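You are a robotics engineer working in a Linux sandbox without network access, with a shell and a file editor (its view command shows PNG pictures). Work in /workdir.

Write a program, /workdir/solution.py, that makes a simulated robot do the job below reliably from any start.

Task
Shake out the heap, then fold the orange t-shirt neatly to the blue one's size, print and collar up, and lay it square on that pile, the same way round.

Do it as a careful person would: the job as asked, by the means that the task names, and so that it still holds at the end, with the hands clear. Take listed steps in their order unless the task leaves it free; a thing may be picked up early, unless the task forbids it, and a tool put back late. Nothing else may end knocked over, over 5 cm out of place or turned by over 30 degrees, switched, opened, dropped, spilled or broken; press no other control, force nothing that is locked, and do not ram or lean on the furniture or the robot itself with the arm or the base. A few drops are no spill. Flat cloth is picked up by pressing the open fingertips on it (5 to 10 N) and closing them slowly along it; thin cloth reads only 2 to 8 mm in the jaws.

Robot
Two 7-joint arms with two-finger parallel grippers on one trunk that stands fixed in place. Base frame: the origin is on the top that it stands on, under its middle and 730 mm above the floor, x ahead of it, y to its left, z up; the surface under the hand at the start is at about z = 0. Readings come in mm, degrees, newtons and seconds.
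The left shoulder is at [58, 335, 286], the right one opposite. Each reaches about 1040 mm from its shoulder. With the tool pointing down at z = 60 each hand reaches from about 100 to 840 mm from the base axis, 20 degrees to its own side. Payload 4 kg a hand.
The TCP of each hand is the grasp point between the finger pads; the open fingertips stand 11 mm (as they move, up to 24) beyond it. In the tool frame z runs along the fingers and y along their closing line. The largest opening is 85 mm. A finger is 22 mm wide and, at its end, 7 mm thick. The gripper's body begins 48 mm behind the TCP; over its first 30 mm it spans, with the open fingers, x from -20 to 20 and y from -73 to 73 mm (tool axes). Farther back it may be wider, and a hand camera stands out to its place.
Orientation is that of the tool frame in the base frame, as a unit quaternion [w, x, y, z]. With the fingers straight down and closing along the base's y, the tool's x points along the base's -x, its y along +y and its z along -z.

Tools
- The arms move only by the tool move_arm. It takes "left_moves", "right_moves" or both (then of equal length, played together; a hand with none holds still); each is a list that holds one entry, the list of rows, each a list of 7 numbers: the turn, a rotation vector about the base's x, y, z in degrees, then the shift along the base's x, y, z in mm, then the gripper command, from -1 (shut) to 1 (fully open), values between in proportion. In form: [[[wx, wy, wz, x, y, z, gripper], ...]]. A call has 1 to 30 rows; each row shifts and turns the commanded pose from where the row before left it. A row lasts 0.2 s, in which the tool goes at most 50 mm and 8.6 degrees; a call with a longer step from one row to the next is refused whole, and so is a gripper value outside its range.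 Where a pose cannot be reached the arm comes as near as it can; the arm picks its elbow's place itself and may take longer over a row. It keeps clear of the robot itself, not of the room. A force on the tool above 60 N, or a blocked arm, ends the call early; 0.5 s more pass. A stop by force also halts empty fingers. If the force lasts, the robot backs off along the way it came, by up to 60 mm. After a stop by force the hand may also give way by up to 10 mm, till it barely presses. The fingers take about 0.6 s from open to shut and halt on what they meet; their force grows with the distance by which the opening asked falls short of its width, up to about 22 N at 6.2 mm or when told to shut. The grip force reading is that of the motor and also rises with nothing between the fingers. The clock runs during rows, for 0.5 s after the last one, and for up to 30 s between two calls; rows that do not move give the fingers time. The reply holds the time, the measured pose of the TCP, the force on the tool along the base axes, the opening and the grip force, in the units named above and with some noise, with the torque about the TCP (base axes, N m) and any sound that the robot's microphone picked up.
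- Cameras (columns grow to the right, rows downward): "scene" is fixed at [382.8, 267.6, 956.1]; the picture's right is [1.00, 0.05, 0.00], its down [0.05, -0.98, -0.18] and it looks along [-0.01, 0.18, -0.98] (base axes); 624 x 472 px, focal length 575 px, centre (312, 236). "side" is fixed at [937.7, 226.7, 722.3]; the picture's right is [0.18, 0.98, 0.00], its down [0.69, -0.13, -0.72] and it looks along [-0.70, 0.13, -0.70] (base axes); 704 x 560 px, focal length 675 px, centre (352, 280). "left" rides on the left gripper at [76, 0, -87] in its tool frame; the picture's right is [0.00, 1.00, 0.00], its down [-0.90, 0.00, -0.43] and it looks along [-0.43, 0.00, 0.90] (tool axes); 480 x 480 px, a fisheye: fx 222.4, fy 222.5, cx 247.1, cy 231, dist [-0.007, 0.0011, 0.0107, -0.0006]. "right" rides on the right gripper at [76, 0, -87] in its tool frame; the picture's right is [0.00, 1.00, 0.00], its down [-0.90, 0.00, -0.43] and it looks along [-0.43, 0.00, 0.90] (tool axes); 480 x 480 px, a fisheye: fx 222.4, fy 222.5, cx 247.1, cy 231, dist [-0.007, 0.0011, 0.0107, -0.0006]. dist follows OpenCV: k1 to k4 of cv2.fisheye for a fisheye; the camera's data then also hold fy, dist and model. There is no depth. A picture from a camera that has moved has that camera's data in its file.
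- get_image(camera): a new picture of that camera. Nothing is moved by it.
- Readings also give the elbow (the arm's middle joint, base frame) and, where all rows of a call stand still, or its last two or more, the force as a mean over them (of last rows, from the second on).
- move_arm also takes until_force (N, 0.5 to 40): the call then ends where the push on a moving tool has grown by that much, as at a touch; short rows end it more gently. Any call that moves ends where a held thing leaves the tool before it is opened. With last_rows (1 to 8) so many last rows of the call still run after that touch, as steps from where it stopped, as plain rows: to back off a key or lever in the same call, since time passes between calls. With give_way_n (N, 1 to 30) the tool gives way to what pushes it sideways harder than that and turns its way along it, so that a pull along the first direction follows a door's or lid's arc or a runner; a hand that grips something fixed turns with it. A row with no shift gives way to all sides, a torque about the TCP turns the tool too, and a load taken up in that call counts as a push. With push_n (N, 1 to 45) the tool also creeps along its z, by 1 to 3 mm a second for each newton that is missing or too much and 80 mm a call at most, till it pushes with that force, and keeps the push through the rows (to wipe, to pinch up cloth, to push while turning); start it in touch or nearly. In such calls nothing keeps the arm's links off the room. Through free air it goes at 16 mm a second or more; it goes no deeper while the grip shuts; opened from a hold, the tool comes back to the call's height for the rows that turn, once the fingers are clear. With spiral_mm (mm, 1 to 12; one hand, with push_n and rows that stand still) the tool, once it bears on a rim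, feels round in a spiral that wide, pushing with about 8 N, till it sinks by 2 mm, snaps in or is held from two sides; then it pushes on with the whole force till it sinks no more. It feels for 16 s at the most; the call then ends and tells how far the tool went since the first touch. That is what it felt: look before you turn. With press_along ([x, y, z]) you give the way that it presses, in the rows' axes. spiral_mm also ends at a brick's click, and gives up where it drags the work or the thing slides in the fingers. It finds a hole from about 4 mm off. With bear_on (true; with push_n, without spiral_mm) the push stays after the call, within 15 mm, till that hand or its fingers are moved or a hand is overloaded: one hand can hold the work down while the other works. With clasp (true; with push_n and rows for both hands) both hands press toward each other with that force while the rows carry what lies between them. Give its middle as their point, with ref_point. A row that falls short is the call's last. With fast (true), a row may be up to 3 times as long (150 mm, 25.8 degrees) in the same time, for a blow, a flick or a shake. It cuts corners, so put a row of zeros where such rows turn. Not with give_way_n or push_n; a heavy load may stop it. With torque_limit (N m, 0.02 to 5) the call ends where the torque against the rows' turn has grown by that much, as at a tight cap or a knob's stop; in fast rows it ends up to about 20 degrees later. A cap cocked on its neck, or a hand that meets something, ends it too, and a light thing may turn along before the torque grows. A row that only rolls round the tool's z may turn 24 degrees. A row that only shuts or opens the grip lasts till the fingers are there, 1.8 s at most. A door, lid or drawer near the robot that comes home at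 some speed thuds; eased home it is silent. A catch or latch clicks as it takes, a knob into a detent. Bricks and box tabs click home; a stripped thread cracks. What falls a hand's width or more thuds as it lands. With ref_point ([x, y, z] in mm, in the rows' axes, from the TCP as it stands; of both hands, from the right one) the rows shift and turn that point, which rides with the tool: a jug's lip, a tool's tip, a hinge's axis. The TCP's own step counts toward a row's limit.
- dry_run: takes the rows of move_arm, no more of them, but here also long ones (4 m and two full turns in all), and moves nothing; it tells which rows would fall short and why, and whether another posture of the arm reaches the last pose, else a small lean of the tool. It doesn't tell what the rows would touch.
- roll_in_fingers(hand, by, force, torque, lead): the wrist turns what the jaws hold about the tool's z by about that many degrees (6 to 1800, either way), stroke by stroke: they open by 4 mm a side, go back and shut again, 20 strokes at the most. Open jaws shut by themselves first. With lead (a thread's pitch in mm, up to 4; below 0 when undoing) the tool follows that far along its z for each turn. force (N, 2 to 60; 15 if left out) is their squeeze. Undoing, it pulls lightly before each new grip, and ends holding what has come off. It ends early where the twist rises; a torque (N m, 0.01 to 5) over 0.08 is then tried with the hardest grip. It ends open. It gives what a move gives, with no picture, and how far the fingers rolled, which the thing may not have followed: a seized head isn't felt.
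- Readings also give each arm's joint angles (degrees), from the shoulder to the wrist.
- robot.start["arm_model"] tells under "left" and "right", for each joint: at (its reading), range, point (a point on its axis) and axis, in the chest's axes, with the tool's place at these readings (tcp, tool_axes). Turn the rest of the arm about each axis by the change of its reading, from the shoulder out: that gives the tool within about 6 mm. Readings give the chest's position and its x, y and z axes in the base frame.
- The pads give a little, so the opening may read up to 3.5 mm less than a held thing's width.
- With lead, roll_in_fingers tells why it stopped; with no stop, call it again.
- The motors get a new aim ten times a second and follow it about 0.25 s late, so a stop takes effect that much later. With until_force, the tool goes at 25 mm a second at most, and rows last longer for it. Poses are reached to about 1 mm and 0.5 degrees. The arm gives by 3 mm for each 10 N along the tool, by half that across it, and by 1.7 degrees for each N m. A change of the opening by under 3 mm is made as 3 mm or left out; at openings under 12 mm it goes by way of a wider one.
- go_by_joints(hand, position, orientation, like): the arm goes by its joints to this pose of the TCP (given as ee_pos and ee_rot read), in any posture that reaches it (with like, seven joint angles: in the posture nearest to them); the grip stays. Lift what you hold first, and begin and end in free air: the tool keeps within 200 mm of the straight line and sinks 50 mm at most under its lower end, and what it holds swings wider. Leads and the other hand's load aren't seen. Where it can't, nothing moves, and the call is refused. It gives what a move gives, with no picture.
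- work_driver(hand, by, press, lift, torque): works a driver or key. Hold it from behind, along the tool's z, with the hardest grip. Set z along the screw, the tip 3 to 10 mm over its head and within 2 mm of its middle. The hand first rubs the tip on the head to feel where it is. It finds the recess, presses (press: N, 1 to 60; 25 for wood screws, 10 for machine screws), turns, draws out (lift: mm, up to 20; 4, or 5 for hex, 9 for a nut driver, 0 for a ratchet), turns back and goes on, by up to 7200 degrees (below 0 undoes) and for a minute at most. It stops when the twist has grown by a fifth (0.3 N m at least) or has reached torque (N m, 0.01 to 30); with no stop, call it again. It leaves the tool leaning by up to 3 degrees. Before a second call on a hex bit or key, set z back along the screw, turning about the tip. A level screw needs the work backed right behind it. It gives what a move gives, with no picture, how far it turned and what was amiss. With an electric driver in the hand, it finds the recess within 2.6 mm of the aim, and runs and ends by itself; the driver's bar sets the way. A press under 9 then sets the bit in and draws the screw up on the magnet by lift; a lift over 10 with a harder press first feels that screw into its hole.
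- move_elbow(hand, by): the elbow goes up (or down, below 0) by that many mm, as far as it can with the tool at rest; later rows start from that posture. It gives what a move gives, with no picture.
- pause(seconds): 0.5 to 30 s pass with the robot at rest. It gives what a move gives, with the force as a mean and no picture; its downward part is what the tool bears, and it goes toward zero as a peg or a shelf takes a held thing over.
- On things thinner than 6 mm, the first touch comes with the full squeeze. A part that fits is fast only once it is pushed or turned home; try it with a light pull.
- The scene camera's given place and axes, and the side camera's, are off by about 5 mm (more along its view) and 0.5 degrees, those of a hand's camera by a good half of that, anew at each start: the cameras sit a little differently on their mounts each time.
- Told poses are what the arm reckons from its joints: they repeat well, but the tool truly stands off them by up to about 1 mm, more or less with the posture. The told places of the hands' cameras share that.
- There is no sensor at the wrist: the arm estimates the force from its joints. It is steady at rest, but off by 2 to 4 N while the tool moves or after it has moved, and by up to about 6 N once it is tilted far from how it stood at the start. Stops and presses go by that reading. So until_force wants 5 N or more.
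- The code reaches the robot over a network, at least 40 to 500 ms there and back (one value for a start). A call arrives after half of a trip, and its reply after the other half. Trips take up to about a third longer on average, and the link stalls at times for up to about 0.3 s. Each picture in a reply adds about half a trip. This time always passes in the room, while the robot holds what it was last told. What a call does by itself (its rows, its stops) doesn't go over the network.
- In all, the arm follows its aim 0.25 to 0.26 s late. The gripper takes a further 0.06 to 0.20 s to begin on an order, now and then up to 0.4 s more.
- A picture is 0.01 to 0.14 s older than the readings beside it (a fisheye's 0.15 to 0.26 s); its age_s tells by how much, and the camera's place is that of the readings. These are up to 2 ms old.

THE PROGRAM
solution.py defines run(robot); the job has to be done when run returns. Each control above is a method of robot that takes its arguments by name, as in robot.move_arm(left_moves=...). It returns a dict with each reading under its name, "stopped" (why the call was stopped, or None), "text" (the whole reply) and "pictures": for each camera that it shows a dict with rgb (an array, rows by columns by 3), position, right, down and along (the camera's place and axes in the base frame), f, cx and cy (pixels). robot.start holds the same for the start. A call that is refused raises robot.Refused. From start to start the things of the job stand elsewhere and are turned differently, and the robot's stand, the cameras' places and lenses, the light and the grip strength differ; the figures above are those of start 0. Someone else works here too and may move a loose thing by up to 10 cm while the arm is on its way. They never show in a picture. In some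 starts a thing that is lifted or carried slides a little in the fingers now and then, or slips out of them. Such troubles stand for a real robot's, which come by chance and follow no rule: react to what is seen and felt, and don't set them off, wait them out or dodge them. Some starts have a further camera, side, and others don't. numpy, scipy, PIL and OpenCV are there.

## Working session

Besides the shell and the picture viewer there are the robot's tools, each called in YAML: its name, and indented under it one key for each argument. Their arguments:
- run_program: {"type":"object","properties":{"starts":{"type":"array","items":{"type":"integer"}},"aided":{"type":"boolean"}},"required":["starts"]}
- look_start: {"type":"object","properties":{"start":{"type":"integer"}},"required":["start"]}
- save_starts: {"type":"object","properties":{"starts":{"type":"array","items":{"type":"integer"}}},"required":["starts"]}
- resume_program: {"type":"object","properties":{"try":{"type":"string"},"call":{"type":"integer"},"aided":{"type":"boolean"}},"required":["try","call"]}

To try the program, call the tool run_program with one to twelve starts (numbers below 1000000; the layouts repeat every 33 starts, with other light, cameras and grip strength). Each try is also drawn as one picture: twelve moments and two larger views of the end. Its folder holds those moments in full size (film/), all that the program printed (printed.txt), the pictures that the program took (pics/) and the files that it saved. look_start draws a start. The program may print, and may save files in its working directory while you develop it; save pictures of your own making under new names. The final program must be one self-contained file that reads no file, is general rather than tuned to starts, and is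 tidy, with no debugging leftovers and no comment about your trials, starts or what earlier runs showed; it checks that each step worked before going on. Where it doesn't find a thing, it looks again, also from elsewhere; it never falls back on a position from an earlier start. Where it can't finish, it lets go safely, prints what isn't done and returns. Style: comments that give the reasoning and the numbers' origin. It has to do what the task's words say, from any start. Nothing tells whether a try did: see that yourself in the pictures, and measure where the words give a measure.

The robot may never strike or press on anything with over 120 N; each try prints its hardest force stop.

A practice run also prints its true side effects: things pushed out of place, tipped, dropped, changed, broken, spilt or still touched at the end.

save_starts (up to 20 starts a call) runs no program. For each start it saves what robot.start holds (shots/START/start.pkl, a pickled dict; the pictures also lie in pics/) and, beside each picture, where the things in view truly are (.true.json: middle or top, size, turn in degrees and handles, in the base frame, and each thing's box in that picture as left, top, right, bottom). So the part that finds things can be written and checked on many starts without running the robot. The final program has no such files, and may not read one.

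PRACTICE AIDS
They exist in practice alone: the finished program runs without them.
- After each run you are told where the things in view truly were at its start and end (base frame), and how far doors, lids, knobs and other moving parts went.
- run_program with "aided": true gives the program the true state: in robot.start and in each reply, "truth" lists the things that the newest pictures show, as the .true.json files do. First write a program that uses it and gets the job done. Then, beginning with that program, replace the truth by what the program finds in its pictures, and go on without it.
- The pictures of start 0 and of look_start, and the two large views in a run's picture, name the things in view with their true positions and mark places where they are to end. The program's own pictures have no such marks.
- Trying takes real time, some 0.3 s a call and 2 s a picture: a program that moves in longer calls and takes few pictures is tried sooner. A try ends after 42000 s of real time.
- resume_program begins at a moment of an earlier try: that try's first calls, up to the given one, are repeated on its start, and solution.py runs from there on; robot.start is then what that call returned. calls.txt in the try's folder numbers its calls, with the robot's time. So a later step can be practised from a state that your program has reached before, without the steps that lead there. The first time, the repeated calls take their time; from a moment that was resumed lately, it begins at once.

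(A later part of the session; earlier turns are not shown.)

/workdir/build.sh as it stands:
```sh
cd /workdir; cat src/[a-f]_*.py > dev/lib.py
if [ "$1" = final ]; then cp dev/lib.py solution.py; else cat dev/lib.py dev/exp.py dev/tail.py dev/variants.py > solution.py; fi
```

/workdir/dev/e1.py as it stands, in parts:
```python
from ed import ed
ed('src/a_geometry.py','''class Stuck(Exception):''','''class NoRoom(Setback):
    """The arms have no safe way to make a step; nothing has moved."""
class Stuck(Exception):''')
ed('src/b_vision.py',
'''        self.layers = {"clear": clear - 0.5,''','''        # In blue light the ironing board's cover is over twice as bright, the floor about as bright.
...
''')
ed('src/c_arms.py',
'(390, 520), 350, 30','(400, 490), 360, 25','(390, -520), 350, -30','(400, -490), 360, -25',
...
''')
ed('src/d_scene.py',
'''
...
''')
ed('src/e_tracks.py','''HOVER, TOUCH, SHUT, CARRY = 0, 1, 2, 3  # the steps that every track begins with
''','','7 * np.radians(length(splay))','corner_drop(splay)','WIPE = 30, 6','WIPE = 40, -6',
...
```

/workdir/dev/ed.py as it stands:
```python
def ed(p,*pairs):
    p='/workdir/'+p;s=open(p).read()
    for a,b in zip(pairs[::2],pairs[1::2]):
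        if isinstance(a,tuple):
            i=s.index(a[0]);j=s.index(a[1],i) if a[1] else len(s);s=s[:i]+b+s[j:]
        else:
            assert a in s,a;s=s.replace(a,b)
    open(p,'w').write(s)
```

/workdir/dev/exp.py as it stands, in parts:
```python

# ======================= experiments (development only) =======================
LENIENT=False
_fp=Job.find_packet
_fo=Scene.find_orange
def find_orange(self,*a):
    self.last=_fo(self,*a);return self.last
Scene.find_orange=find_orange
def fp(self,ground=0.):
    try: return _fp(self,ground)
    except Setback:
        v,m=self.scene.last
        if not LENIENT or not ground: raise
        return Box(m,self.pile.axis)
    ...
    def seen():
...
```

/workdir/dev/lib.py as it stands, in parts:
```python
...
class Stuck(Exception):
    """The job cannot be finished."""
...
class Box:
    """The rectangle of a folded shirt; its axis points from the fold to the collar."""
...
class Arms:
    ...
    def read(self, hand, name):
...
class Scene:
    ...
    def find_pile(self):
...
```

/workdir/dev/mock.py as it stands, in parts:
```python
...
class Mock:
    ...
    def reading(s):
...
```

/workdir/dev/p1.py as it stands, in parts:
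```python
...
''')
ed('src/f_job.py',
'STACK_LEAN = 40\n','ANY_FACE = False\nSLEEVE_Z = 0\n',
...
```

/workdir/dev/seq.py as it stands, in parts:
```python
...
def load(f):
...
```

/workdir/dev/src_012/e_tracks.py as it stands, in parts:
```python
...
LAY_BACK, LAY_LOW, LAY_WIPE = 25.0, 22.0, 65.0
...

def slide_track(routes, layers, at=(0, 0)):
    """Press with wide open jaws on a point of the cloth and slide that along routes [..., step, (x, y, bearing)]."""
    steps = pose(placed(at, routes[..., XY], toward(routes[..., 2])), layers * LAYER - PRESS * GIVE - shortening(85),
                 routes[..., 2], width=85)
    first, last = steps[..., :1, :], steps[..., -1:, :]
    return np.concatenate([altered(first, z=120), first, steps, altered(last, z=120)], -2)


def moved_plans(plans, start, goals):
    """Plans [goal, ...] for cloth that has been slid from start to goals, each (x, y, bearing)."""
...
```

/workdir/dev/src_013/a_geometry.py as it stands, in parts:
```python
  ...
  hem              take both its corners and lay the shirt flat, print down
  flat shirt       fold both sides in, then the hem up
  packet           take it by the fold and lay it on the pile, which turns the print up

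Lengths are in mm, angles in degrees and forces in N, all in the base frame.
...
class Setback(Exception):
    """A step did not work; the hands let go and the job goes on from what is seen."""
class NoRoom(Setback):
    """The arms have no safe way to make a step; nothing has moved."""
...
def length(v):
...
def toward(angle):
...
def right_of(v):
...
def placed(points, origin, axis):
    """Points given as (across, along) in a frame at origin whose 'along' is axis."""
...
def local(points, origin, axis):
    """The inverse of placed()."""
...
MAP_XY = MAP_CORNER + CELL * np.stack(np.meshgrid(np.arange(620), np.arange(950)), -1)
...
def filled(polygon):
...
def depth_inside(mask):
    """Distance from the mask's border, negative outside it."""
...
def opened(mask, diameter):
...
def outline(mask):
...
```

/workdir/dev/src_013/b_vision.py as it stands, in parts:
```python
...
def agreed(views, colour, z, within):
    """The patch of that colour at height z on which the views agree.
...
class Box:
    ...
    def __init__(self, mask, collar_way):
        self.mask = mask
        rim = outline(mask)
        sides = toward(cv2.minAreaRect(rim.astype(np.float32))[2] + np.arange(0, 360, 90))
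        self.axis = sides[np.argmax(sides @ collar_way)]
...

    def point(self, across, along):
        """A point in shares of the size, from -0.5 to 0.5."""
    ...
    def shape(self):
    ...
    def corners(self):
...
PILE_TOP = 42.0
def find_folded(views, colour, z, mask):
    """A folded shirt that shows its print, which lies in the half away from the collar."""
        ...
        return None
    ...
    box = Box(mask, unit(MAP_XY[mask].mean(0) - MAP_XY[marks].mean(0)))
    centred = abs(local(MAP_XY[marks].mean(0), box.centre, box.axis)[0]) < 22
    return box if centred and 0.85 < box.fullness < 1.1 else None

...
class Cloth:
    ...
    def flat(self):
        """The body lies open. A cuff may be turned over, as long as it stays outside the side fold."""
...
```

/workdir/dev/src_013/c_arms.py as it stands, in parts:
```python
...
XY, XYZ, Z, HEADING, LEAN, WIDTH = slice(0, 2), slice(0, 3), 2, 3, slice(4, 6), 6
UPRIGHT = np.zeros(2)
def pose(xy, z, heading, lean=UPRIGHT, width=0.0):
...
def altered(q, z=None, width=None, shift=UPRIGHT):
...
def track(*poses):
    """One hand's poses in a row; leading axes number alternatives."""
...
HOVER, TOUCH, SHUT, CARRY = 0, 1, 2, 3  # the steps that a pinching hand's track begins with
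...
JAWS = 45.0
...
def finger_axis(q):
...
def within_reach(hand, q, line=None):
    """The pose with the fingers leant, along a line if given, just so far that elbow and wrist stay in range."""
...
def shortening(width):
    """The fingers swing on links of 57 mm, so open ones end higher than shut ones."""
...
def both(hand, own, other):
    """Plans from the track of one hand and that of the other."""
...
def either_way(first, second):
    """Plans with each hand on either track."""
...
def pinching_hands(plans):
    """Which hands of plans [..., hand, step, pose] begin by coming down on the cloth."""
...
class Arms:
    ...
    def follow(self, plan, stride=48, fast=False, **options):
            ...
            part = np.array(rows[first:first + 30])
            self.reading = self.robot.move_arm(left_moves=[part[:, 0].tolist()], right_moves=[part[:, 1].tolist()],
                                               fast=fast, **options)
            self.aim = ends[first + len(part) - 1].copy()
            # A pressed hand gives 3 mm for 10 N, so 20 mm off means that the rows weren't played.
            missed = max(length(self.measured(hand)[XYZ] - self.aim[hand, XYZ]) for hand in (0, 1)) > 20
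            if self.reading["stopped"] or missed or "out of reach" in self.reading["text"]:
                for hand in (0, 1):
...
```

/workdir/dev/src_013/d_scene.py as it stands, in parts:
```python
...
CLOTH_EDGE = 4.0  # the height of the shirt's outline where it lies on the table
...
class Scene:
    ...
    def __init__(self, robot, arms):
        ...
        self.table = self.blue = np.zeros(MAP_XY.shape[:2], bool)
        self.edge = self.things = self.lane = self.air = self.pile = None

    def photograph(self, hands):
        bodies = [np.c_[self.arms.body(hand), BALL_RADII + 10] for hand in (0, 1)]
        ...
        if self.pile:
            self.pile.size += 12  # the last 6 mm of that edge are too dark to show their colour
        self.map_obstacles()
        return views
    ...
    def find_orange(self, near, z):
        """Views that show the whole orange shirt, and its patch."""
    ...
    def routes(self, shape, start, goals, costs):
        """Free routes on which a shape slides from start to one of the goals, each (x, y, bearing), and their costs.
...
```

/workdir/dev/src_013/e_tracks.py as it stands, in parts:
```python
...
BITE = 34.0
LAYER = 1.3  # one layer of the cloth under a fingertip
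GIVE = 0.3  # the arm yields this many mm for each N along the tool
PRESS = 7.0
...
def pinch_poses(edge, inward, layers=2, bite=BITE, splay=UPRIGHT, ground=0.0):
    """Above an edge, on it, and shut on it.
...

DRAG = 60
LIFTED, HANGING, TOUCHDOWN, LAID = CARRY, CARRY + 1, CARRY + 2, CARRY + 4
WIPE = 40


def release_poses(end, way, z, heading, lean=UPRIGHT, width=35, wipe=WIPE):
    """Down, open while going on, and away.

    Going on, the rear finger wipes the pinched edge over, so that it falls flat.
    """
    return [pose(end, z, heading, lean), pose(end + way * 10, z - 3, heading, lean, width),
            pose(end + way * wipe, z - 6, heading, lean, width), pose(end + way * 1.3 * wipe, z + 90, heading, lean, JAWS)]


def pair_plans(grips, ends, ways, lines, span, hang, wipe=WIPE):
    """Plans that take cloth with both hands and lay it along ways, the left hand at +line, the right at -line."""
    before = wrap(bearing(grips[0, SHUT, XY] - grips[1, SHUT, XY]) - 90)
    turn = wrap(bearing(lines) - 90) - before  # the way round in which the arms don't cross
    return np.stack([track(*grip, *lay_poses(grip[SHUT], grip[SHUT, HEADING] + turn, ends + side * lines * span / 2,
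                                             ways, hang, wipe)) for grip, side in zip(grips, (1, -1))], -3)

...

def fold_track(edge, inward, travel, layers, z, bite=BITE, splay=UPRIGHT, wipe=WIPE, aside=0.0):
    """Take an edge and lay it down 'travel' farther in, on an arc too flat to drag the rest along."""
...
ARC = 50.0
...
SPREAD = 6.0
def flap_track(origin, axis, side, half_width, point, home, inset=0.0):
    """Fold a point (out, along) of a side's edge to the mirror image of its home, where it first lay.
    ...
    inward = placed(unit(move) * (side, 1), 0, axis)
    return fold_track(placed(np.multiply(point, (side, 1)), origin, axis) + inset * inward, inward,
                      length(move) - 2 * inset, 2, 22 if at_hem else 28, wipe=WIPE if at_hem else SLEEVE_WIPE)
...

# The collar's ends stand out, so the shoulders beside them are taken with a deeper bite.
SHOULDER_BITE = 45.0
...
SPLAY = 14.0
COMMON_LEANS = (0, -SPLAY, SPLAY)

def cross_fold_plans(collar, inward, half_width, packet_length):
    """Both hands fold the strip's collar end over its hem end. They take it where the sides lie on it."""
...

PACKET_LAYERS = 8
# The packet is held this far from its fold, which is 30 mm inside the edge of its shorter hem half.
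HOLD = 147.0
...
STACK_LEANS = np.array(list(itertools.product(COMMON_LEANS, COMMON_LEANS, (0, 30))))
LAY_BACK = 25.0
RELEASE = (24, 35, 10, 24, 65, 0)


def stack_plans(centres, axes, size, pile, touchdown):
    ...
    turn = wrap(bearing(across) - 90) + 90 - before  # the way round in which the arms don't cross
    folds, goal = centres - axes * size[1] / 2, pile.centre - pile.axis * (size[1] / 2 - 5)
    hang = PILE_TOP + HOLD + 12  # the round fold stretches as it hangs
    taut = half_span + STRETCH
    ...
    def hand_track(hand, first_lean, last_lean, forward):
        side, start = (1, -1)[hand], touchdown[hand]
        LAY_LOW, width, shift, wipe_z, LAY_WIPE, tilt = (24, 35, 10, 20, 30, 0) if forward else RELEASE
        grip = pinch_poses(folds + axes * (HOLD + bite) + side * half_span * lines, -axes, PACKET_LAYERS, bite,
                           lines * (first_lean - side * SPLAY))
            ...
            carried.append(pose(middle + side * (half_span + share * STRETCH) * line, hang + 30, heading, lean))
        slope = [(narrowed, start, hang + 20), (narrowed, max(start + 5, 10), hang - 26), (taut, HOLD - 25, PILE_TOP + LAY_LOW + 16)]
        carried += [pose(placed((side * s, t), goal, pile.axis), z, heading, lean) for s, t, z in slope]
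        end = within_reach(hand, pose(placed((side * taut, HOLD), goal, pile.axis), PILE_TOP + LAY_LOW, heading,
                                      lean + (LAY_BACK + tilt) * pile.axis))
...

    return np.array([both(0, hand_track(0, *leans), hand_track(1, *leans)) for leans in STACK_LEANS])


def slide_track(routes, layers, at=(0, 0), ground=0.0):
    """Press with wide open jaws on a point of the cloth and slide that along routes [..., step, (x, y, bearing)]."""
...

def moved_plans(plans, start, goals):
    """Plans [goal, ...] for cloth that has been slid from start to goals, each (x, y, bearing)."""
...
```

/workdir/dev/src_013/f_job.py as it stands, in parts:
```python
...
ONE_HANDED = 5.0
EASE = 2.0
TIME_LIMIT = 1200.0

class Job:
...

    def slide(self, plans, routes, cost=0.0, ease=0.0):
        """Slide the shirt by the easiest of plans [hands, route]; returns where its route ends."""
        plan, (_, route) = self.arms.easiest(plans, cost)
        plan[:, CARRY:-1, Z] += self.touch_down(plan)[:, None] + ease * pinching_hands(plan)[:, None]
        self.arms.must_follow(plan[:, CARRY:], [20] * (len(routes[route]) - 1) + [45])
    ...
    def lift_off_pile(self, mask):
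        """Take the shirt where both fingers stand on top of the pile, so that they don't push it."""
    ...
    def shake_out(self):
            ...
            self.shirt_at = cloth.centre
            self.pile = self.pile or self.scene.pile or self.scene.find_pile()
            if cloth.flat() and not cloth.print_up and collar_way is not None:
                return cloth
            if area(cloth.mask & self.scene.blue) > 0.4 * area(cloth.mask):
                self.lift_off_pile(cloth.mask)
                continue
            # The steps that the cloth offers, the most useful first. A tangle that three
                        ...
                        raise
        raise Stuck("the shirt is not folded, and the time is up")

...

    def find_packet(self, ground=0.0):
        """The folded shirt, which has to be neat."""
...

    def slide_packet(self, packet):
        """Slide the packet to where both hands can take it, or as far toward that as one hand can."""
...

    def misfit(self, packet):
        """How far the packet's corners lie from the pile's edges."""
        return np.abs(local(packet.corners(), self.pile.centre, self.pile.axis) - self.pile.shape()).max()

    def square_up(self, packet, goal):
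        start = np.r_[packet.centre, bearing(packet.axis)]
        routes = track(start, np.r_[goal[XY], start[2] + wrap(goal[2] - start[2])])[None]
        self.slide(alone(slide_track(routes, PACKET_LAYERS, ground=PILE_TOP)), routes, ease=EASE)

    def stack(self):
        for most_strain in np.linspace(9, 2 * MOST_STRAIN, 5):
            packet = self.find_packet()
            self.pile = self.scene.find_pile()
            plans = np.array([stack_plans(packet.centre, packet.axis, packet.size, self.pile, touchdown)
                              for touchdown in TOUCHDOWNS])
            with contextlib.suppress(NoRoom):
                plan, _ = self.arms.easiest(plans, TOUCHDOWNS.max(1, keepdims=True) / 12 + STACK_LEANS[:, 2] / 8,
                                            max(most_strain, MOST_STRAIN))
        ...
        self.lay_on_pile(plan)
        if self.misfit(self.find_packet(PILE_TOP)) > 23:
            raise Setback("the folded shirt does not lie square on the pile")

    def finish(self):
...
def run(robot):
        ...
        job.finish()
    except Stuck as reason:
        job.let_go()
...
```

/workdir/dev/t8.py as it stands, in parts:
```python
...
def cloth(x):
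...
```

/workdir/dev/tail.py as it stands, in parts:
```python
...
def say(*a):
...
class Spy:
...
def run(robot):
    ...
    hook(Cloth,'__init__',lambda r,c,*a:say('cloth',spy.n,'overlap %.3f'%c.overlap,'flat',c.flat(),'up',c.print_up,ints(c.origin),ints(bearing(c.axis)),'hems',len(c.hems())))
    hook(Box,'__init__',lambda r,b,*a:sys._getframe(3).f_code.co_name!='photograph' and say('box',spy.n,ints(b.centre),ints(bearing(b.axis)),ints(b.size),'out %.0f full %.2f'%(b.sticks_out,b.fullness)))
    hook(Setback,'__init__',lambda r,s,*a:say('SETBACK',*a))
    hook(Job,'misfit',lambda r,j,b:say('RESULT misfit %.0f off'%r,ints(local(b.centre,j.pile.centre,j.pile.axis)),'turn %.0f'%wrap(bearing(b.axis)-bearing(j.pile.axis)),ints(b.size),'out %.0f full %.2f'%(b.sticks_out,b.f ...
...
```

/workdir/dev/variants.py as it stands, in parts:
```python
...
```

```bash
cd /workdir/dev; OMP_NUM_THREADS=1 python - < /tmp/t.py; echo; cat res2.py; cat xf.py; cat pc.py; cat tc.py; cat seq.py
```

```text
198 ['-']; 199 [25]; 201 [6]; 202 [15]; 203 ['-']; 204 [63]; 207 ['-']; 213 [2]; 214 ['-']; 220 [23]; 225 [-4]; 226 []; 233 ['-', '-', '-']; 239 ['-', '-', '-']; 243 ['-', '-', '-', '-', 8, '-']; 245 []; 248 [21, 21, 18]; 249 ['-', 354, '-', '-', '-', '-']; 251 ['-', 411, 400]; 254 [6, '-', '-']; 256 ['-', '-', '-', '-', 14, 18]; 260 [457, '-', -3]; 262 ['-', '-', '-']; 263 ['-', 426, 423, '-', -5, 5]; 
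# res2.py run h starts... : packet on the table (first look) and on the pile
import sys,re
from pk import *
run,h=sys.argv[1],int(sys.argv[2]);A=[];B=[]
for s in sys.argv[3:]:
    log=open(f'../runs/{run}_start{s}/log.txt').read();i=log.rindex('plan fold [')
    log=log[:log.index('RESULT',i)] if 'RESULT' in log[i:] else log;ns=re.findall(r'box (\d+) ',log[i:]);A.append(view(run,s,ns[0]));B.append(view(run,s,ns[-1],58))
ims=[]
for k in range(0,len(A),6): pad=[A[0]*0]*(6-len(A[k:k+6]));ims+=A[k:k+6]+pad+B[k:k+6]+pad
mont(ims,'m.png',6,h)
# xf.py run... : cross folds: how far hem and neck moved
import sys,glob,re,numpy as np,lib as L
for run in sys.argv[1:]:
  for d in sorted(glob.glob(f'../runs/{run}_start*')):
    log=open(d+'/log.txt').read();v=eval(log.split('\n')[0][8:])
    for m in re.finditer(r'plan fold \[',log):
        a,b=log[:m.start()],log[m.start():]
        if 'box' not in b: continue
        b=b[:b.index('\n',b.index('\nbox')+1)]
        T=lambda s:(lambda p:np.array(eval(p[0])+[eval(p[1])],float))(re.findall(r'#T (\S+) (\S+)',s)[-1])
        s0=re.findall(r'box \d+ (\S+) (\S+) (\S+)',a)[-1];s1=re.findall(r'box \d+ (\S+) (\S+) (\S+)',b)[-1];ax=-L.toward(float(s0[1]));dT=L.local((T(b)-T(a))[:,:2],0,ax)
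        g=lambda w:np.mean([eval(x) for x in re.findall(r'make_fold.%s .*?\| (\[\S+\]) .*?\| (\[\S+\])'%w,b)[-1]],0)
        ww=re.findall(r'make_fold.carry .*? w(\S+) .*? w(\S+)',b)[-1]
        print(d.split('start')[1],v.get('ARC',50),'strip',s0[2],'packet',s1[2],'hem',np.rint(dT[:2,1]),'neck',np.rint(dT[4]),'hand %.0f'%((g('carry')-g('pinch'))@ax),'hem-neck %.0f'%((T(b)[4]-T(b)[:2].mean(0))[:2]@ax),*ww,'sleeves',np.rint((T(b)[4]-T(b)[2:4])[:,:2]@ax))
# pc.py run... : on-pile packets: print's place, how much of the pile shows, truth offsets
import sys,glob,re,numpy as np
from seq import *
for run in sys.argv[1:]:
  for d in sorted(glob.glob(f'../runs/{run}_start*')):
    log=open(d+'/log.txt').read()
    if 'RESULT' not in log: continue
    n=int(re.findall(r'box (\d+) ',log[:log.index('RESULT')])[-1]);D=load(f'{d}/look_{n:03d}.pkl');V=D['V'];z=54
    m=L.agreed(V,'orange',z,D['table']);pr=L.print_on(V,'orange',z,m);c=L.MAP_XY[pr].mean(0);b=L.Box(m,L.unit(L.MAP_XY[m].mean(0)-c));q=L.local(L.MAP_XY[pr],b.centre,b.axis)
    B=D['B'];o=''
    if B:
        bc,ba=np.array(B['centre'][:2]),L.toward(B['yaw']+90);o='true-pile off %s turn %.0f neck %s'%(np.rint(L.local(b.centre,bc,ba)),L.wrap(L.bearing(b.axis)-L.bearing(ba)),np.rint(L.local(np.array(D['T']['neck'][:2]),bc,ba)))+' top %.0f'%D['T']['top_z']
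    bl=[]
    for v in V:
        k=L.opened(v.shows('blue',36)[0],6)&(L.length(L.MAP_XY-b.centre)<220);bl.append(-L.depth_inside(m)[k].min() if k.any() else 0)
    print(d.split('start')[1],np.rint(b.size),'print x %.0f to collar %.0f/%.0f to fold %.0f area %.0f'%(q[:,0].mean(),b.size[1]/2-q[:,1].mean(),b.size[1]/2-np.percentile(q[:,1],5),b.size[1]/2+np.percentile(q[:,1],5),L.area(pr)),'blue',np.rint(bl),o,re.findall(r'RESULT misfit \d+ off (\S+)',log)[0])
# tc.py run... : true corners of the laid packet in the true pile's frame; error of the pile's measurement
import sys,glob,re,pickle,numpy as np,lib as L
A=[]
for run in sys.argv[1:]:
  for d in sorted(glob.glob(f'../runs/{run}_start*')):
    log=open(d+'/log.txt').read()
    if 'RESULT' not in log: continue
    i=log.index('RESULT');n=int(re.findall(r'box (\d+) ',log[:i])[-1]);D=pickle.load(open(f'{d}/look_{n:03d}.pkl','rb'));B,T=D['B'],D['T']
    bc,ba=np.array(B['centre'][:2]),L.toward(B['yaw']+90);c=L.local(np.array(T['corners'])[:,:2],bc,ba);c=c[np.argsort(L.bearing(c))]
    pl=re.findall(r'\npile \d+ (\S+) off (\S+) (\S+)',log[:i])[-1]
    print(d.split('start')[1],'centre',np.rint(L.local(np.array(T['centre'][:2]),bc,ba)),'corners',str(np.rint(c).astype(int).tolist()).replace(' ',''),'pile',*pl,re.findall(r'plan stack (\[\S+)',log[:i])[-1]);A.append(np.r_[c.ravel(),eval(pl[1]),float(pl[2])])
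print(np.median(A,0).round(1),np.std(A,0).round(1));print(T)
import sys,pickle,glob,numpy as np,lib as L
from show import *
def load(f):
    d=pickle.load(open(f,'rb'));V=[]
    for p,c in d['views']:
        v=L.View(p);v.layers['clear']=c-.5;V.append(v)
    d['V']=V;d['table']=np.unpackbits(d['table'])[:L.MAP_XY[...,0].size].reshape(L.MAP_XY.shape[:2])>0;return d
def tile(f,half=320,z=5,k=0):
    d=load(f);T=d['T'];im=canvas(L,d['V'][k],z)
    if T:
        for p,c in zip(T['own_corners']+[T['neck']],[(255,0,0),(255,255,0),(0,255,0),(0,255,255),(255,255,255)]):dots(L,im,p[:2],c,3 if half>250 else 1)
        c=T['centre'][:2]
    else:
        m=L.agreed(d['V'],'orange',5,d['table']);c=L.MAP_XY[m].mean(0) if m.any() else L.MIDDLE
    return crop(L,im,c,half,f.split('start')[1].replace('/look_',':')[:-4]+' t%d'%d['t']+(' %.2f'%T['lies_open'] if T else '')),T
if __name__=='__main__':
    run,cols,h=sys.argv[1],int(sys.argv[2]),int(sys.argv[3]);ims=[]
    for s in sys.argv[4:]:
        row=[];last=None
        for f in sorted(glob.glob(f'../runs/{run}_start{s}/look_*.pkl'))[2:]:
            im,T=tile(f);q=np.array(T['own_corners']) if T else np.random.rand(1)*1e5
            if last is not None and np.abs(q-last).max()>12:row.append(im)
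            last=q
        ims+=row+[im*0]*(-len(row)%cols)
    mont(ims,'m.png',cols,h)
```

```bash
cd /workdir/dev; tail -1 ../runs/013_start262/log.txt | cut -c1-1500; cat mock.py
```

```text
END t 502.7 {'name': 'orange t-shirt', 'centre': [273.0, 484.0, 54.0], 'corners': [[149.0, 452.0, 63.0], [286.0, 350.0, 52.0], [404.0, 507.0, 63.0], [254.0, 618.0, 43.0]], 'top_z': 79.0, 'own_corners': [[252.0, 407.0, 49.0], [193.0, 443.0, 51.0], [263.0, 490.0, 46.0], [259.0, 475.0, 63.0]], 'lies_open': 0.28, 'neck': [213.0, 387.0, 43.0]} {'name': 'folded blue t-shirt', 'centre': [270.0, 473.0, 31.0], 'size': [189.0, 229.0, 21.0], 'yaw': 140.0, 'tilt': 0, 'foot_top_z': [21.0, 42.0]}
"""Offline stand-in: no physics, only checks rows and renders a scripted cloth."""
import sys,os,pickle,json,time,numpy as np,cv2,importlib.util
from scipy.spatial.transform import Rotation as R
sys.path.insert(0,'/workdir/dev')
spec=importlib.util.spec_from_file_location('L','/workdir/solution.py');L=importlib.util.module_from_spec(spec);spec.loader.exec_module(L)
def layout(s):
    d=pickle.load(open(f'/workdir/shots/{s}/start.pkl','rb'));t={}
    for c in d['pictures']:
        for x in json.load(open(f'/workdir/shots/{s}/pics/000_{c}.true.json'))['things']: t[x['name']]=x
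    hd=-45 if s in(6,8,10,15,19,24) else 0 if s in(5,7,9,14,16,18,20,21,32) else 45
    votes=0
    for h in L.HANDS:
        v=L.View(d['pictures'][h]);w,sc=v.laid(0,v.layers['wood'],np.asarray(v.camera['rgb'])[...,0]);votes=votes|((w>0)&(sc>70))
    w=L.main_patch(L.opened(votes>0,30),L.length(L.MAP_XY-L.MIDDLE)<400);q=L.local(L.MAP_XY[w],0,L.toward(hd))
    return d,t,hd,q[:,0].min(),q[:,0].max(),q[:,1].max()
class Mock:
    class Refused(Exception):pass
    def __init__(s,n,up):
        d,t,hd,a,b,u=layout(n);s.d=d;s.up=up;s.t=0
        b=415+50*round((b-417)/50);a=b-800;s.board=L.placed([(b+5,u-1200),(b+350,u-1200),(b+350,u+50),(b+5,u+50)],0,L.toward(hd));s.table=L.placed([(a,u-1200),(b,u-1200),(b,u),(a,u)],0,L.toward(hd));s.dim=(hd,int(a),int(b),int(u))
        B=t['folded blue t-shirt'];s.B=(np.array(B['centre'][:2]),L.toward(B['yaw']+90))
        O=t['orange t-shirt'];c=np.array(O['centre'][:2]);s.cloth=L.hull(np.vstack([c+85*L.toward(np.arange(0,360,40)),np.array(O['own_corners'])[:,:2]]));s.print=None
        s.p=[np.array(d[h+'_ee_pos']) for h in L.HANDS];s.R=[R.from_quat(np.roll(d[h+'_ee_rot'],-1)) for h in L.HANDS];s.w=[85,85]
        s.hd=[L.azimuth(k,s.p[k][:2])+(2*k-1)*d[h+'_joint angles'][6] for k,h in enumerate(L.HANDS)]
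        s.state='heap';s.grab={};s.hist=[];s.trace=[];s.start={**d,**s.reading()}
    def tip(s,k): return s.p[k]+s.R[k].apply([0,0,24.3])
    def reading(s):
        r={'time':round(s.t,1),'stopped':None,'text':''}
        for k,h in enumerate(L.HANDS):
            s.hd[k]+=L.wrap(L.bearing(s.R[k].apply([1,0,0]))-s.hd[k])
            r.update({h+'_ee_pos':s.p[k].round(1).tolist(),h+'_ee_rot':np.roll(s.R[k].as_quat(),1).tolist(),h+'_opening':max(s.w[k],4),h+'_gripper_force':0,h+'_ft_force':[0,0,7*(s.tip(k)[2]<8+42*(np.abs(L.local(s.tip(k)[:2],*s.B))<(100,120)).all())],
              h+'_joint angles':[0,0,0,0,0,0,(s.hd[k]-L.azimuth(k,s.p[k][:2]))*(2*k-1)],h+'_elbow':L.raised_elbow(k,s.p[k]-s.R[k].apply([0,0,309.5])).tolist()})
        return r
    def pause(s,seconds): s.t+=seconds;return s.reading()
    def go_by_joints(s,**k): raise s.Refused()
    def move_arm(s,left_moves,right_moves,fast=False,**o):
        assert len(left_moves[0])==len(right_moves[0])<=30
        for rows in zip(left_moves[0],right_moves[0]):
            for k,r in enumerate(rows):
                assert np.linalg.norm(r[:3])<=8.6*(3 if fast else 1) and np.linalg.norm(r[3:6])<=50*(3 if fast else 1) and -1<=r[6]<=1,r
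                s.p[k]=s.p[k]+r[3:6];s.R[k]=R.from_rotvec(r[:3],degrees=True)*s.R[k];s.w[k]=(r[6]+1)*42.5
                if s.w[k]==0 and k not in s.grab:s.grab[k]=s.tip(k)
            s.t+=.2;h0=list(s.hd);s.reading()
            if s.state in('packet','flat'):
                on=[k for k in(0,1) if k in s.grab and s.state=='packet' or s.w[k]>80 and s.tip(k)[2]<20]
                if on and len(s.grab)<2:
                    k=on[0];c0=s.hist[-1][k][:2];mv=lambda q:L.placed(L.local(q,c0,L.toward(h0[k])),s.tip(k)[:2],L.toward(s.hd[k]));s.cloth=mv(s.cloth);s.o,s.a=mv(s.o),mv(s.o+s.a)-mv(s.o)
                    if s.print is not None:s.print=mv(s.print)
                    if len(s.cloth)==len(L.SHIRT):s.cloth=L.placed(L.SHIRT,s.o,s.a)
            s.hist.append([s.tip(0),s.tip(1)])
            if s.grab and all(s.w[k]>0 for k in s.grab):s.drop();s.grab={}
        s.t+=.8
        if s.state=='heap' and s.grab and len(s.hist)>9:
            k=list(s.grab)[0]
            if s.tip(k)[2]<25 and s.hist[-8][k][2]>100:
                s.cloth=L.placed([(-20,0),(20,0),(70,-330),(0,-480),(-70,-330)],s.tip(k)[:2],L.unit((s.tip(k)-s.hist[-8][k])[:2]));s.state='cone';s.trace.append(s.cloth)
        return s.reading()
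    def drop(s):
        ks=list(s.grab);now=np.mean([s.hist[-2][k] for k in ks],0)[:2];way=L.unit(now-np.mean([s.hist[-7][k] for k in ks],0)[:2]);bar=np.array([(-60,-12),(60,-12),(60,12),(-60,12)])
        if s.state=='cone' and len(ks)==1: s.state='heap';return
        if s.state=='packet' and len(ks)==1:
            if not s.up:
                mv=lambda q:q-2*((q-now)@way)[...,None]*way;s.cloth=mv(s.cloth);s.o=mv(s.o);s.up=True;s.print=L.placed(bar+(0,240),s.o,s.a)
            s.trace.append(s.cloth);return
        if s.state=='cone':
            s.o,s.a=now-way*310,way;sh=L.SHIRT.copy();sh[:,1]=sh[:,1].clip(0,325);s.cloth=L.placed(sh,s.o,s.a);s.state='spread'
        elif s.state=='packet': s.cloth=L.placed([(-93,75),(93,75),(93,-147),(-93,-147)],now,way);s.o,s.a=now-way*355,way;s.up=True
        elif len(ks)==2 and max(h[0][2] for h in s.hist[-20:])>250:
            e0=(s.grab[0]-s.grab[1])[:2]@L.right_of(s.a);s.o,s.a=now+way*30,-way;e1=(s.tip(0)-s.tip(1))[:2]@L.right_of(s.a)
            s.up^=bool(e0*e1<0);s.cloth=L.placed(L.SHIRT.clip((-205,0),(205,999)),s.o,s.a);s.state='flat'
        else:
            m=(now+np.mean([s.grab[k] for k in ks],0)[:2])/2+5*way;q=L.local(L.resampled(s.cloth,4),m,way);q[:,1]=q[:,1].clip(0,None);s.cloth=L.placed(q,m,way)
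            if abs(way@s.a)>.7:
                s.state='packet';s.cloth=L.placed([(-93,0),(93,0),(93,222),(-93,222)],m,way)
                if way@s.a<0: s.a=way;s.o=m-way*205;s.up=not s.up
        s.print=L.placed(bar+(0,240),s.o,s.a) if s.up and s.state!='spread' else None;s.trace.append(s.cloth)
    def get_image(s,camera):
        if camera not in L.HANDS: raise s.Refused()
        k=L.HANDS.index(camera);p=dict(s.d['pictures'][camera]);Q=s.R[k];s.t+=.3
        p.update(position=s.p[k]+Q.apply([76,0,-87]),right=Q.apply([0,1,0]),down=Q.apply([-.9026,0,-.4305]),along=Q.apply([-.4305,0,.9026]))
        im=np.full((480,480,3),(100,98,88),np.uint8);v=L.View.__new__(L.View);v.camera=p
        box=np.array([(-1,-1),(1,-1),(1,1),(-1,1)]);z=54 if L.length(s.cloth.mean(0)-s.B[0])<60 else 4
        for poly,h,c in((s.table,0,(170,128,80)),(L.placed(box*(90,110),*s.B),36,(55,75,95)),(L.placed(box*(60,12)-(0,80),*s.B),40,(200,190,170)),(s.cloth,z,(165,88,45)),(s.print,z,(200,170,130)),(s.board,131,(190,200,200))):
            if poly is not None:
                q=L.resampled(poly,5);cv2.fillPoly(im,[np.rint(v.project(np.c_[q,np.full(len(q),h)])[0]*8).astype(np.int32)],c,cv2.LINE_8,3)
        p['rgb']=im;return {'pictures':{camera:p},'stopped':None,'text':''}
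def stop(*a): raise L.Halt()
def one(n):
    from mont import mont
    d=f'/tmp/mock/000_start{n}';os.makedirs(d,exist_ok=True);os.chdir(d);os.system('rm -f *')
    m=Mock(n%33,n>=33);t=time.time();L.TIME_LIMIT=260;L.Job.let_go=stop;L.run(m)
    im=np.full((330,330,3),255,np.uint8);px=lambda q:np.rint(np.c_[165-q[:,1]/4.5,270-q[:,0]/4.5]).astype(np.int32)
    cv2.fillPoly(im,[px(m.table)],(190,220,235));cv2.fillPoly(im,[px(L.placed(np.array([(-1,-1),(1,-1),(1,1),(-1,1)])*(94,114),*m.B))],(200,100,0))
    cv2.fillPoly(im,[px(m.board)],(255,220,200))
    for b in((60,330),(60,-330),(0,0)):cv2.circle(im,tuple(map(int,px(np.array([b]))[0])),10,(0,0,0),-1)
    for q,c in zip(m.trace,[(0,160,0),(200,0,200)]+[(0,0,255)]*9):cv2.polylines(im,[px(q)],True,c)
    cv2.putText(im,str(n),(3,15),0,.5,(0,0,0));cv2.imwrite('plan.png',im)
    cs=[l.split()[1][:5]+(l.split()[2] if l.split()[1] in('stack','fold') else '')+':'+l.split()[3]+('*' if l.split()[1][:4]=='fold' and l.split()[2][1:2] in('2','3') else '') for l in open('log.txt') if l.startswith('plan') and ('NO' in l or l.split()[1][:4]!='look' and (float(l.split('/')[-1])>6 or 'make_' in l or 'stack' in l or 'slide' in l))][:12]+['OK' if 'RESULT' in open('log.txt').read() else 'FAIL']
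    print(n,m.dim,'t%.0f cpu%.0f'%(m.t,time.time()-t),*cs,*[l for l in open('log.txt') if 'Error' in l],flush=True)
if __name__=='__main__':
    from multiprocessing import Pool
    ns=eval(sys.argv[1]);Pool(2,maxtasksperchild=1).map(one,ns,1)
    from mont import mont
    mont([cv2.imread(f'/tmp/mock/000_start{n}/plan.png') for n in ns][:36],'/workdir/dev/m.png',6,280)
```

```bash
cd /workdir/dev; python - <<'E'
from ed import ed
ed('src/a_geometry.py',
"""  flat shirt       fold both sides in, then the hem up
  packet           take it by the fold and lay it on the pile, which turns the print up
""","""  flat shirt       fold both sides in, then the collar end over the hem, which turns the print up
  packet           take it by its open end, with both hands, and lay it on the pile

Where a check fails, the hands let go and the job goes on from what is then seen.
""")
ed('src/e_tracks.py',
("DRAG = 60\n","def pair_plans"),'''DRAG = 60
LIFTED, HANGING, TOUCHDOWN, LAID = CARRY, CARRY + 1, CARRY + 2, CARRY + 4
WIPE = 40
# How wide the jaws open to let go. The loop gathered from a stack of layers
# springs apart and stays wedged between them unless they open wide.
NARROW, WIDE = 35, 65


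def release_poses(end, way, z, heading, lean=UPRIGHT, width=NARROW, wipe=WIPE):
    """Down, open while going on, and away.

    The rear finger stays nearly in place as the jaws open; going on, it wipes
    the pinched edge over, so that it falls flat.
    """
    return [pose(end, z, heading, lean), pose(end + way * (width / 2 - 7.5), z - 3, heading, lean, width),
            pose(end + way * wipe, z - 6, heading, lean, width),
            pose(end + way * 1.3 * wipe, z + 90, heading, lean, max(width, JAWS))]


''',
("def fold_track(","def flap_track("),'''def fold_track(edge, inward, travel, layers, z, arch, bite=BITE, splay=UPRIGHT, aside=0.0, **release):
    """Take an edge and lay it down 'travel' farther in, on an arc that rises 'arch' above the straight way."""
    grip = pinch_poses(edge, inward, layers, bite, splay)
    heading = grip[SHUT][..., HEADING]
    reach = max(travel / 2 - bite, 5)
    arc = [pose(placed((aside * a / np.pi, travel / 2 - reach * np.cos(a)), edge, inward),
                z * a / np.pi + arch * np.sin(a), heading, splay) for a in np.radians([45, 90, 135])]
    # Hands that draw the cloth apart on their way go on doing so as they let go.
    end, way = placed((aside, travel / 2 + reach), edge, inward), placed((aside / 40, 1), 0, inward)
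    return track(*grip, *arc, *release_poses(end, way, z, heading, splay, **release))


SIDE_WIDTH = NARROW
''',
("    return fold_track(placed(np.multiply(point","# The collar's ends"),'''    travel = length(move) - 2 * inset
    # The arc is too flat to drag the rest along. A wipe would push the sleeve's long flap out of square.
    return fold_track(placed(np.multiply(point, (side, 1)), origin, axis) + inset * inward, inward, travel, 2,
                      22 if at_hem else 28, 0.55 * max(travel / 2 - BITE, 5) + 20, width=SIDE_WIDTH,
                      wipe=WIPE if at_hem else SIDE_WIDTH / 2 - 7.5)


# Where a thing is in the way at a sleeve's tip, the sleeve is pinched this much farther in.
SLEEVE_INSET = 25.0

''',
("def cross_fold_plans(","PACKET_LAYERS"),'''ARC, ARC_EXTRA, FOLD_WIDTH = 95.0, -3.0, 60
def cross_fold_plans(collar, inward, half_width, packet_length):
    """Both hands fold the strip's collar end over its hem end. They take it where the sides lie on it.

    The strip is stiff: on an arc much lower than half the packet's length it pushes the hem half along.
    """
    # The collar's tips end the strip, 8 mm beyond the shoulders. The hands part by 12 mm to keep the top smooth.
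    return np.concatenate([
        either_way(*(fold_track(placed((side * (half_width - 20), 8), collar, inward), inward, 2 * (packet_length + ARC_EXTRA), 4, 36, ARC,
                                SHOULDER_BITE, right_of(inward) * (lean - side * SPLAY), 6 * side, width=FOLD_WIDTH, wipe=WIPE + 5)
                     for side in (1, -1)))
        for lean in COMMON_LEANS])


''',
"""LAY_BACK = 25.0
RELEASE = (24, 35, 10, 24, 65, 0)
""","""LAY_BACK = 25.0  # the hands lean back by this much as the packet comes down, to reach beyond the pile
LAY_HEIGHT = PILE_TOP + 26  # of the fingertips as they let go: the packet's loose thickness
STRETCH = 6.0  # each hand draws the packet this much outward, so that it doesn't sag between them
LAY_WIPE = 50.0
""",
"""        LAY_LOW, width, shift, wipe_z, LAY_WIPE, tilt = (24, 35, 10, 20, 30, 0) if forward else RELEASE
""","",
"PILE_TOP + LAY_LOW + 16)]","LAY_HEIGHT + 16)]",
("        end = within_reach(hand, pose(placed((side * taut, HOLD)","    return np.array([both(0, hand_track"),
'''        end = within_reach(hand, pose(placed((side * taut, HOLD), goal, pile.axis), LAY_HEIGHT, heading, lean + LAY_BACK * pile.axis))
        # In a leant hand one of the opening fingers sinks; the front one may, once it is past the pile.
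        sinks = WIDE / 2 * finger_axis(end)[..., XY] @ pile.axis
        shift, wipe = (15, 15) if forward else (WIDE / 2 - 5, LAY_WIPE)  # next to a column there is no room to wipe
        wipe = wipe * placed((side / 10, 1), 0, pile.axis)
        return track(*grip, *carried, end, altered(end, LAY_HEIGHT + np.abs(sinks), WIDE, shift * pile.axis),
                     altered(end, LAY_HEIGHT + np.maximum(sinks, 0), WIDE, wipe),
                     altered(end, LAY_HEIGHT + 50, WIDE, wipe - 0.7 * forward * pile.axis))

''',
"    folds, goal = centres - axes * size[1] / 2, pile.centre - pile.axis * (size[1] / 2 - 5)\n",
"    folds = centres - axes * size[1] / 2\n    goal = pile.centre - pile.axis * (size[1] / 2 - 5)  # hanging makes the packet 10 mm longer\n",
("def slide_track(","def moved_plans"),'''def slide_track(routes, layers, at=(0, 0)):
    """Press with wide open jaws on a point of the cloth and slide that along routes [..., step, (x, y, bearing)]."""
    steps = pose(placed(at, routes[..., XY], toward(routes[..., 2])),
                 layers * LAYER - PRESS * GIVE - shortening(85), routes[..., 2], width=85)
    first, last = steps[..., :1, :], steps[..., -1:, :]
    return np.concatenate([altered(first, z=120), first, steps, altered(last, z=120)], -2)


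''')
ed('src/f_job.py',
"EASE = 2.0\n","",
"    def slide(self, plans, routes, cost=0.0, ease=0.0):","    def slide(self, plans, routes, cost=0.0):",
" + ease * pinching_hands(plan)[:, None]","",
("    def find_packet(","    def slide_packet"),'''    def find_packet(self, ground, tolerance):
        """The folded shirt, which has to be neat and within a tolerance of the pile's size."""
        z = ground + 3 * CLOTH_EDGE
        views, mask = self.scene.find_orange(self.shirt_at, z)
        packet = find_folded(views, "orange", z, mask)
        if not packet or packet.sticks_out > 15 or np.abs(packet.size - self.pile.size).max() > tolerance:
            raise Setback("the shirt is not folded neatly")
        return packet, views

''',
("    def misfit(","    def stack("),'''    def misfit(self, packet):
        """How far the packet's corners lie from the pile's edges."""
        return np.abs(local(packet.corners(), self.pile.centre, self.pile.axis) - self.pile.shape()).max()

    def check_stack(self):
        """The task allows 25 mm. While there is time to start over, the cameras' error is kept in hand too."""
        spare = 3 if self.arms.reading["time"] < TIME_LIMIT - 450 else 0
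        packet, views = self.find_packet(PILE_TOP, 25)
        # The pile may have been moved since it was last seen.
        bare = opened(agreed(views, "blue", PILE_TOP - 6, depth_inside(packet.mask) > -30), 12) & self.scene.table
        if self.misfit(packet) > 25 - spare or (bare & (depth_inside(filled(packet.corners())) < -25)).any():
            raise Setback("the folded shirt does not lie square on the pile")
        # On a smooth top the print's middle is 140 to 160 mm from the collar's end.
        if (packet.point(0, 0.5) - packet.print_at) @ packet.axis < 132 + spare:
            raise Setback("the collar end is tucked under")

''',
"            packet = self.find_packet()\n","            packet, _ = self.find_packet(0, 32)  # carrying it still evens out its size\n",
'''        if self.misfit(self.find_packet(PILE_TOP)) > 23:
            raise Setback("the folded shirt does not lie square on the pile")
''','''        self.check_stack()
''')
ed('src/b_vision.py',
"""    centred = abs(local(MAP_XY[marks].mean(0), box.centre, box.axis)[0]) < 22
""","""    box.print_at = MAP_XY[marks].mean(0)
    centred = abs(local(box.print_at, box.centre, box.axis)[0]) < 22
""",
"        self.mask = mask\n        rim = outline(mask)\n","        self.mask, self.print_at = mask, None\n        rim = outline(mask)\n")
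ed('src/d_scene.py',
"""            self.pile.size += 12  # the last 6 mm of that edge are too dark to show their colour
""","""            self.pile_sizes.append(self.pile.size + 12)  # the last 6 mm of that edge are too dark to show their colour
            self.pile.size = np.median(self.pile_sizes, 0)
""",
"        self.edge = self.things = self.lane = self.air = self.pile = None\n","        self.edge = self.things = self.lane = self.air = self.pile = None\n        self.pile_sizes = []\n")
ed('src/c_arms.py',
"""            self.reading = self.robot.move_arm(left_moves=[part[:, 0].tolist()], right_moves=[part[:, 1].tolist()],
                                               fast=fast, **options)
""","""            try:
                self.reading = self.robot.move_arm(left_moves=[part[:, 0].tolist()], right_moves=[part[:, 1].tolist()],
                                                   fast=fast, **options)
            except self.robot.Refused as refusal:
                raise NoRoom(f"the robot refused a move ({refusal})") from refusal
""")
E
grep -h "^pile" ../runs/013_start2[3-6]*/log.txt | awk '{print $3}' | tr -d '[]' | python -c "
import sys,numpy as np
A=np.array([eval(l) for l in sys.stdin]);print(len(A),np.percentile(A,[0,5,25,50,75,95,100],axis=0))"
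for d in ../runs/013_start*; do grep "^pile" $d/log.txt | awk '{printf "%s ", $3}' | cut -c1-200; echo; done
```

```text
142 [[186.   219.  ]
 [187.   225.  ]
 [188.   227.  ]
 [191.   228.  ]
 [194.   229.  ]
 [197.95 233.95]
 [199.   238.  ]]
[192,229] [186,227] [189,235] [189,236] [188,231] [188,229] [186,228] [186,227] [187,227] 

[189,226] [188,225] [187,227] [186,225] [186,227] [188,227] [187,227] [187,227] [188,227] [186,226] [188,226] 

[191,225] [191,224] [191,226] [192,225] [192,225] [191,228] [194,226] [192,225] [191,227] [192,226] [192,227] [197,223] [197,224] [194,225] [195,225] [194,225] [190,228] [188,227] [187,227] 

[192,219] [187,229] [188,230] [194,228] [197,226] [196,227] [195,227] [194,227] [194,227] [192,227] [192,227] [189,227] [194,227] [194,228] [187,229] [195,226] [195,226] [195,227] [191,227] [187,231] 

[193,230] [194,229] [190,233] [188,228] [188,228] 

[194,226] [188,230] [190,232] [193,230] [191,230] [192,231] [192,229] [191,229] [190,230] [187,231] [188,228] [190,235] [188,228] 

[195,228] [189,229] [196,228] [199,228] [198,228] [198,228] [197,228] [197,228] [197,228] [189,229] [199,226] [189,230] 

[187,229] [188,229] [191,236] [190,233] [189,237] [192,238] [188,227] [188,228] 

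[192,231] [196,229] [198,235] [199,232] [191,233] [190,230] [190,230] 

[190,234] [194,230] [192,231] [190,233] [191,229] [189,229] [189,230] 

[189,227] [188,227] [188,227] [188,227] 

[193,227] [188,229] [196,229] [197,228] [198,228] [198,230] [197,229] [197,229] [196,229] [197,229] [197,229] [194,230] [189,228] [191,229] [188,229] 
```

```bash
cd /workdir/dev; python - <<'E'
from ed import ed
ed('src/f_job.py',
"            self.pile = self.pile or self.scene.pile or self.scene.find_pile()\n","            self.pile = self.scene.pile or self.pile or self.scene.find_pile()\n",
"""                self.lift_off_pile(cloth.mask)
""","""                if self.arms.reading["time"] > TIME_LIMIT - 300:
                    break  # no time to fold it anew, so it had better stay as it is
                self.lift_off_pile(cloth.mask)
""",
'raise Stuck("the shirt is not folded, and the time is up")','raise Stuck("the shirt does not lie neatly folded on the pile, and the time is up")',
('''        """The task allows 25 mm. While''','        packet, views = self.find_packet(PILE_TOP'),'''        """The task allows 25 mm, of which the cameras' error takes 3."""
''',
"self.misfit(packet) > 25 - spare or","self.misfit(packet) > 22 or","< 132 + spare:","< 135:",
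"    except Stuck as reason:","    except (Stuck, Setback) as reason:")
open('exp.py','w').write('''

# ======================= experiments (development only) =======================
FORCE=0
_cs=Job.check_stack
def check_stack(self):
    global FORCE
    _cs(self);say('CHECK passed')
    if FORCE:
        FORCE-=1;raise Setback('forced')
Job.check_stack=check_stack
''')
ed('dev/tail.py',"'out %.0f full %.2f'%(b.sticks_out,b.fullness)))\n    def snap","'out %.0f full %.2f'%(b.sticks_out,b.fullness),'print %.0f'%((b.point(0,.5)-b.print_at)@b.axis)))\n    def snap")
E
echo 'VARIANTS={};CAP=400;SNAP=False' > variants.py; cd ..; sh build.sh; cd dev; OMP_NUM_THREADS=1 python - <<'E'
import sys,glob,re,numpy as np
from seq import *
for run in ('012','013'):
  for d in sorted(glob.glob(f'../runs/{run}_start*')):
    log=open(d+'/log.txt').read();o=[]
    for m_ in re.finditer(r'RESULT misfit (\d+)',log):
        n=int(re.findall(r'box (\d+) ',log[:m_.start()])[-1]);D=load(f'{d}/look_{n:03d}.pkl');V=D['V'];z=54
        m=L.agreed(V,'orange',z,D['table']);b=L.Box(m,L.toward(D['B']['yaw']+90))
        k=L.opened(L.agreed(V,'blue',36,L.depth_inside(m)>-30),12)&D['table']
        B=D['B'];bc,ba=np.array(B['centre'][:2]),L.toward(B['yaw']+90)
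        tc=L.placed(np.array([189,229])*[(-.5, -.5), (.5, -.5), (.5, .5), (-.5, .5)],bc,ba)
        o.append('%s/%s/%d'%(int(-L.depth_inside(L.filled(b.corners()))[k].min()) if k.any() else '-',m_[1],(np.abs(L.local(tc,b.centre,b.axis))-b.size/2).max()))
    print(d.split('start')[1],*o,end='; ')
E
```

```text
198 -/10/6; 199 24/22/40; 201 -/17/19; 202 12/22/29; 203 -/7/12; 204 60/22/83; 207 -/14/11; 213 -/17/16; 214 -/12/20; 220 20/22/37; 225 -/16/22; 226; 233 -/9/14 -/7/13 -/9/15; 239 -/13/16 -/13/15 -/13/15; 243 -/16/17 -/16/18 -/16/18 -/10/13 -/17/20 -/16/15; 245; 248 20/22/35 -/22/36 -/22/32; 249 -/7/14 -/7/15 -/7/15 -/9/16 -/17/24 -/11/24; 251 -/19/16 -/20/16 -/19/16; 254 -/16/23 -/13/20 -/13/20; 256 -/15/22 -/16/22 -/16/22 -/22/16 -/17/20 -/13/24; 260 -/8/9 -/11/12 -/12/14; 262 -/12/14 -/12/13 -/11/14; 263 -/16/12 -/18/19 -/19/19 -/22/7 -/22/19 1/19/14; 
```

```bash
cd /workdir/dev; python - <<'E'
from ed import ed
ed('src/f_job.py',"depth_inside(filled(packet.corners())) < -25","depth_inside(filled(packet.corners())) < -10",
"        # The pile may have been moved since it was last seen.\n","        # The pile may have been moved since it was last seen. The first 15 mm of it that stand out lie in shade.\n")
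E
cd ..; sh build.sh; time sh dev/mk.sh "[0,4,10,24,28,13]"
```

```text
1 0 (45, 465, 760) t187 cpu79 lay_b:6/24 fold_:4/9 make_:1/7 stack-:NO87 slide:0/13 stack[0,0]:3/-1 OK
1 Starting over: the arms have no room for the next step.
1 Starting over: the table has no place for the next step.
1 4 (45, 365, 803) t189 cpu79 lay_b:2/46 make_:1/2 fold[3]:8/8* stack-:NO396 slide:0/12 stack[0,0]:6/2 OK
1 10 (-45, 415, 719) t89 cpu52 sprea:7/38 lay_b:11/263 make_:5/71 make_:NO70 FAIL
1 13 (45, 365, 759) t188 cpu77 lay_b:9/40 fold_:2/11 make_:0/10 stack-:NO257 slide:0/15 stack[2,6]:5/5 OK
1 24 (-45, 465, 810) t122 cpu61 sprea:12/37 lay_b:10/189 make_:0/26 FAIL
1 28 (45, 365, 753) t197 cpu93 lay_b:5/47 make_:1/2 make_:1/7 stack-:NO372 slide:0/23 stack[0,1]:8/8 OK
real	3m45.561s
user	7m10.090s
sys	0m5.185s
```

```bash
cd /workdir; cat > dev/variants.py <<'E'
CAP=9000;SNAP=False
VARIANTS={274:{},288:dict(SIDE_WIDTH=50),285:dict(FORCE=1,SIDE_WIDTH=50),294:dict(FORCE=1,ARC=115),292:{},277:dict(SIDE_WIDTH=50,ARC=115),275:dict(SIDE_WIDTH=50),
283:dict(FORCE=1,SIDE_WIDTH=50,ARC=115),271:dict(FORCE=1),290:dict(FORCE=1),270:dict(SIDE_WIDTH=50),281:dict(ARC=115)}
E
sh build.sh; cp -r src dev/src_014; python -c "import solution"
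```

```text
(no output)
```

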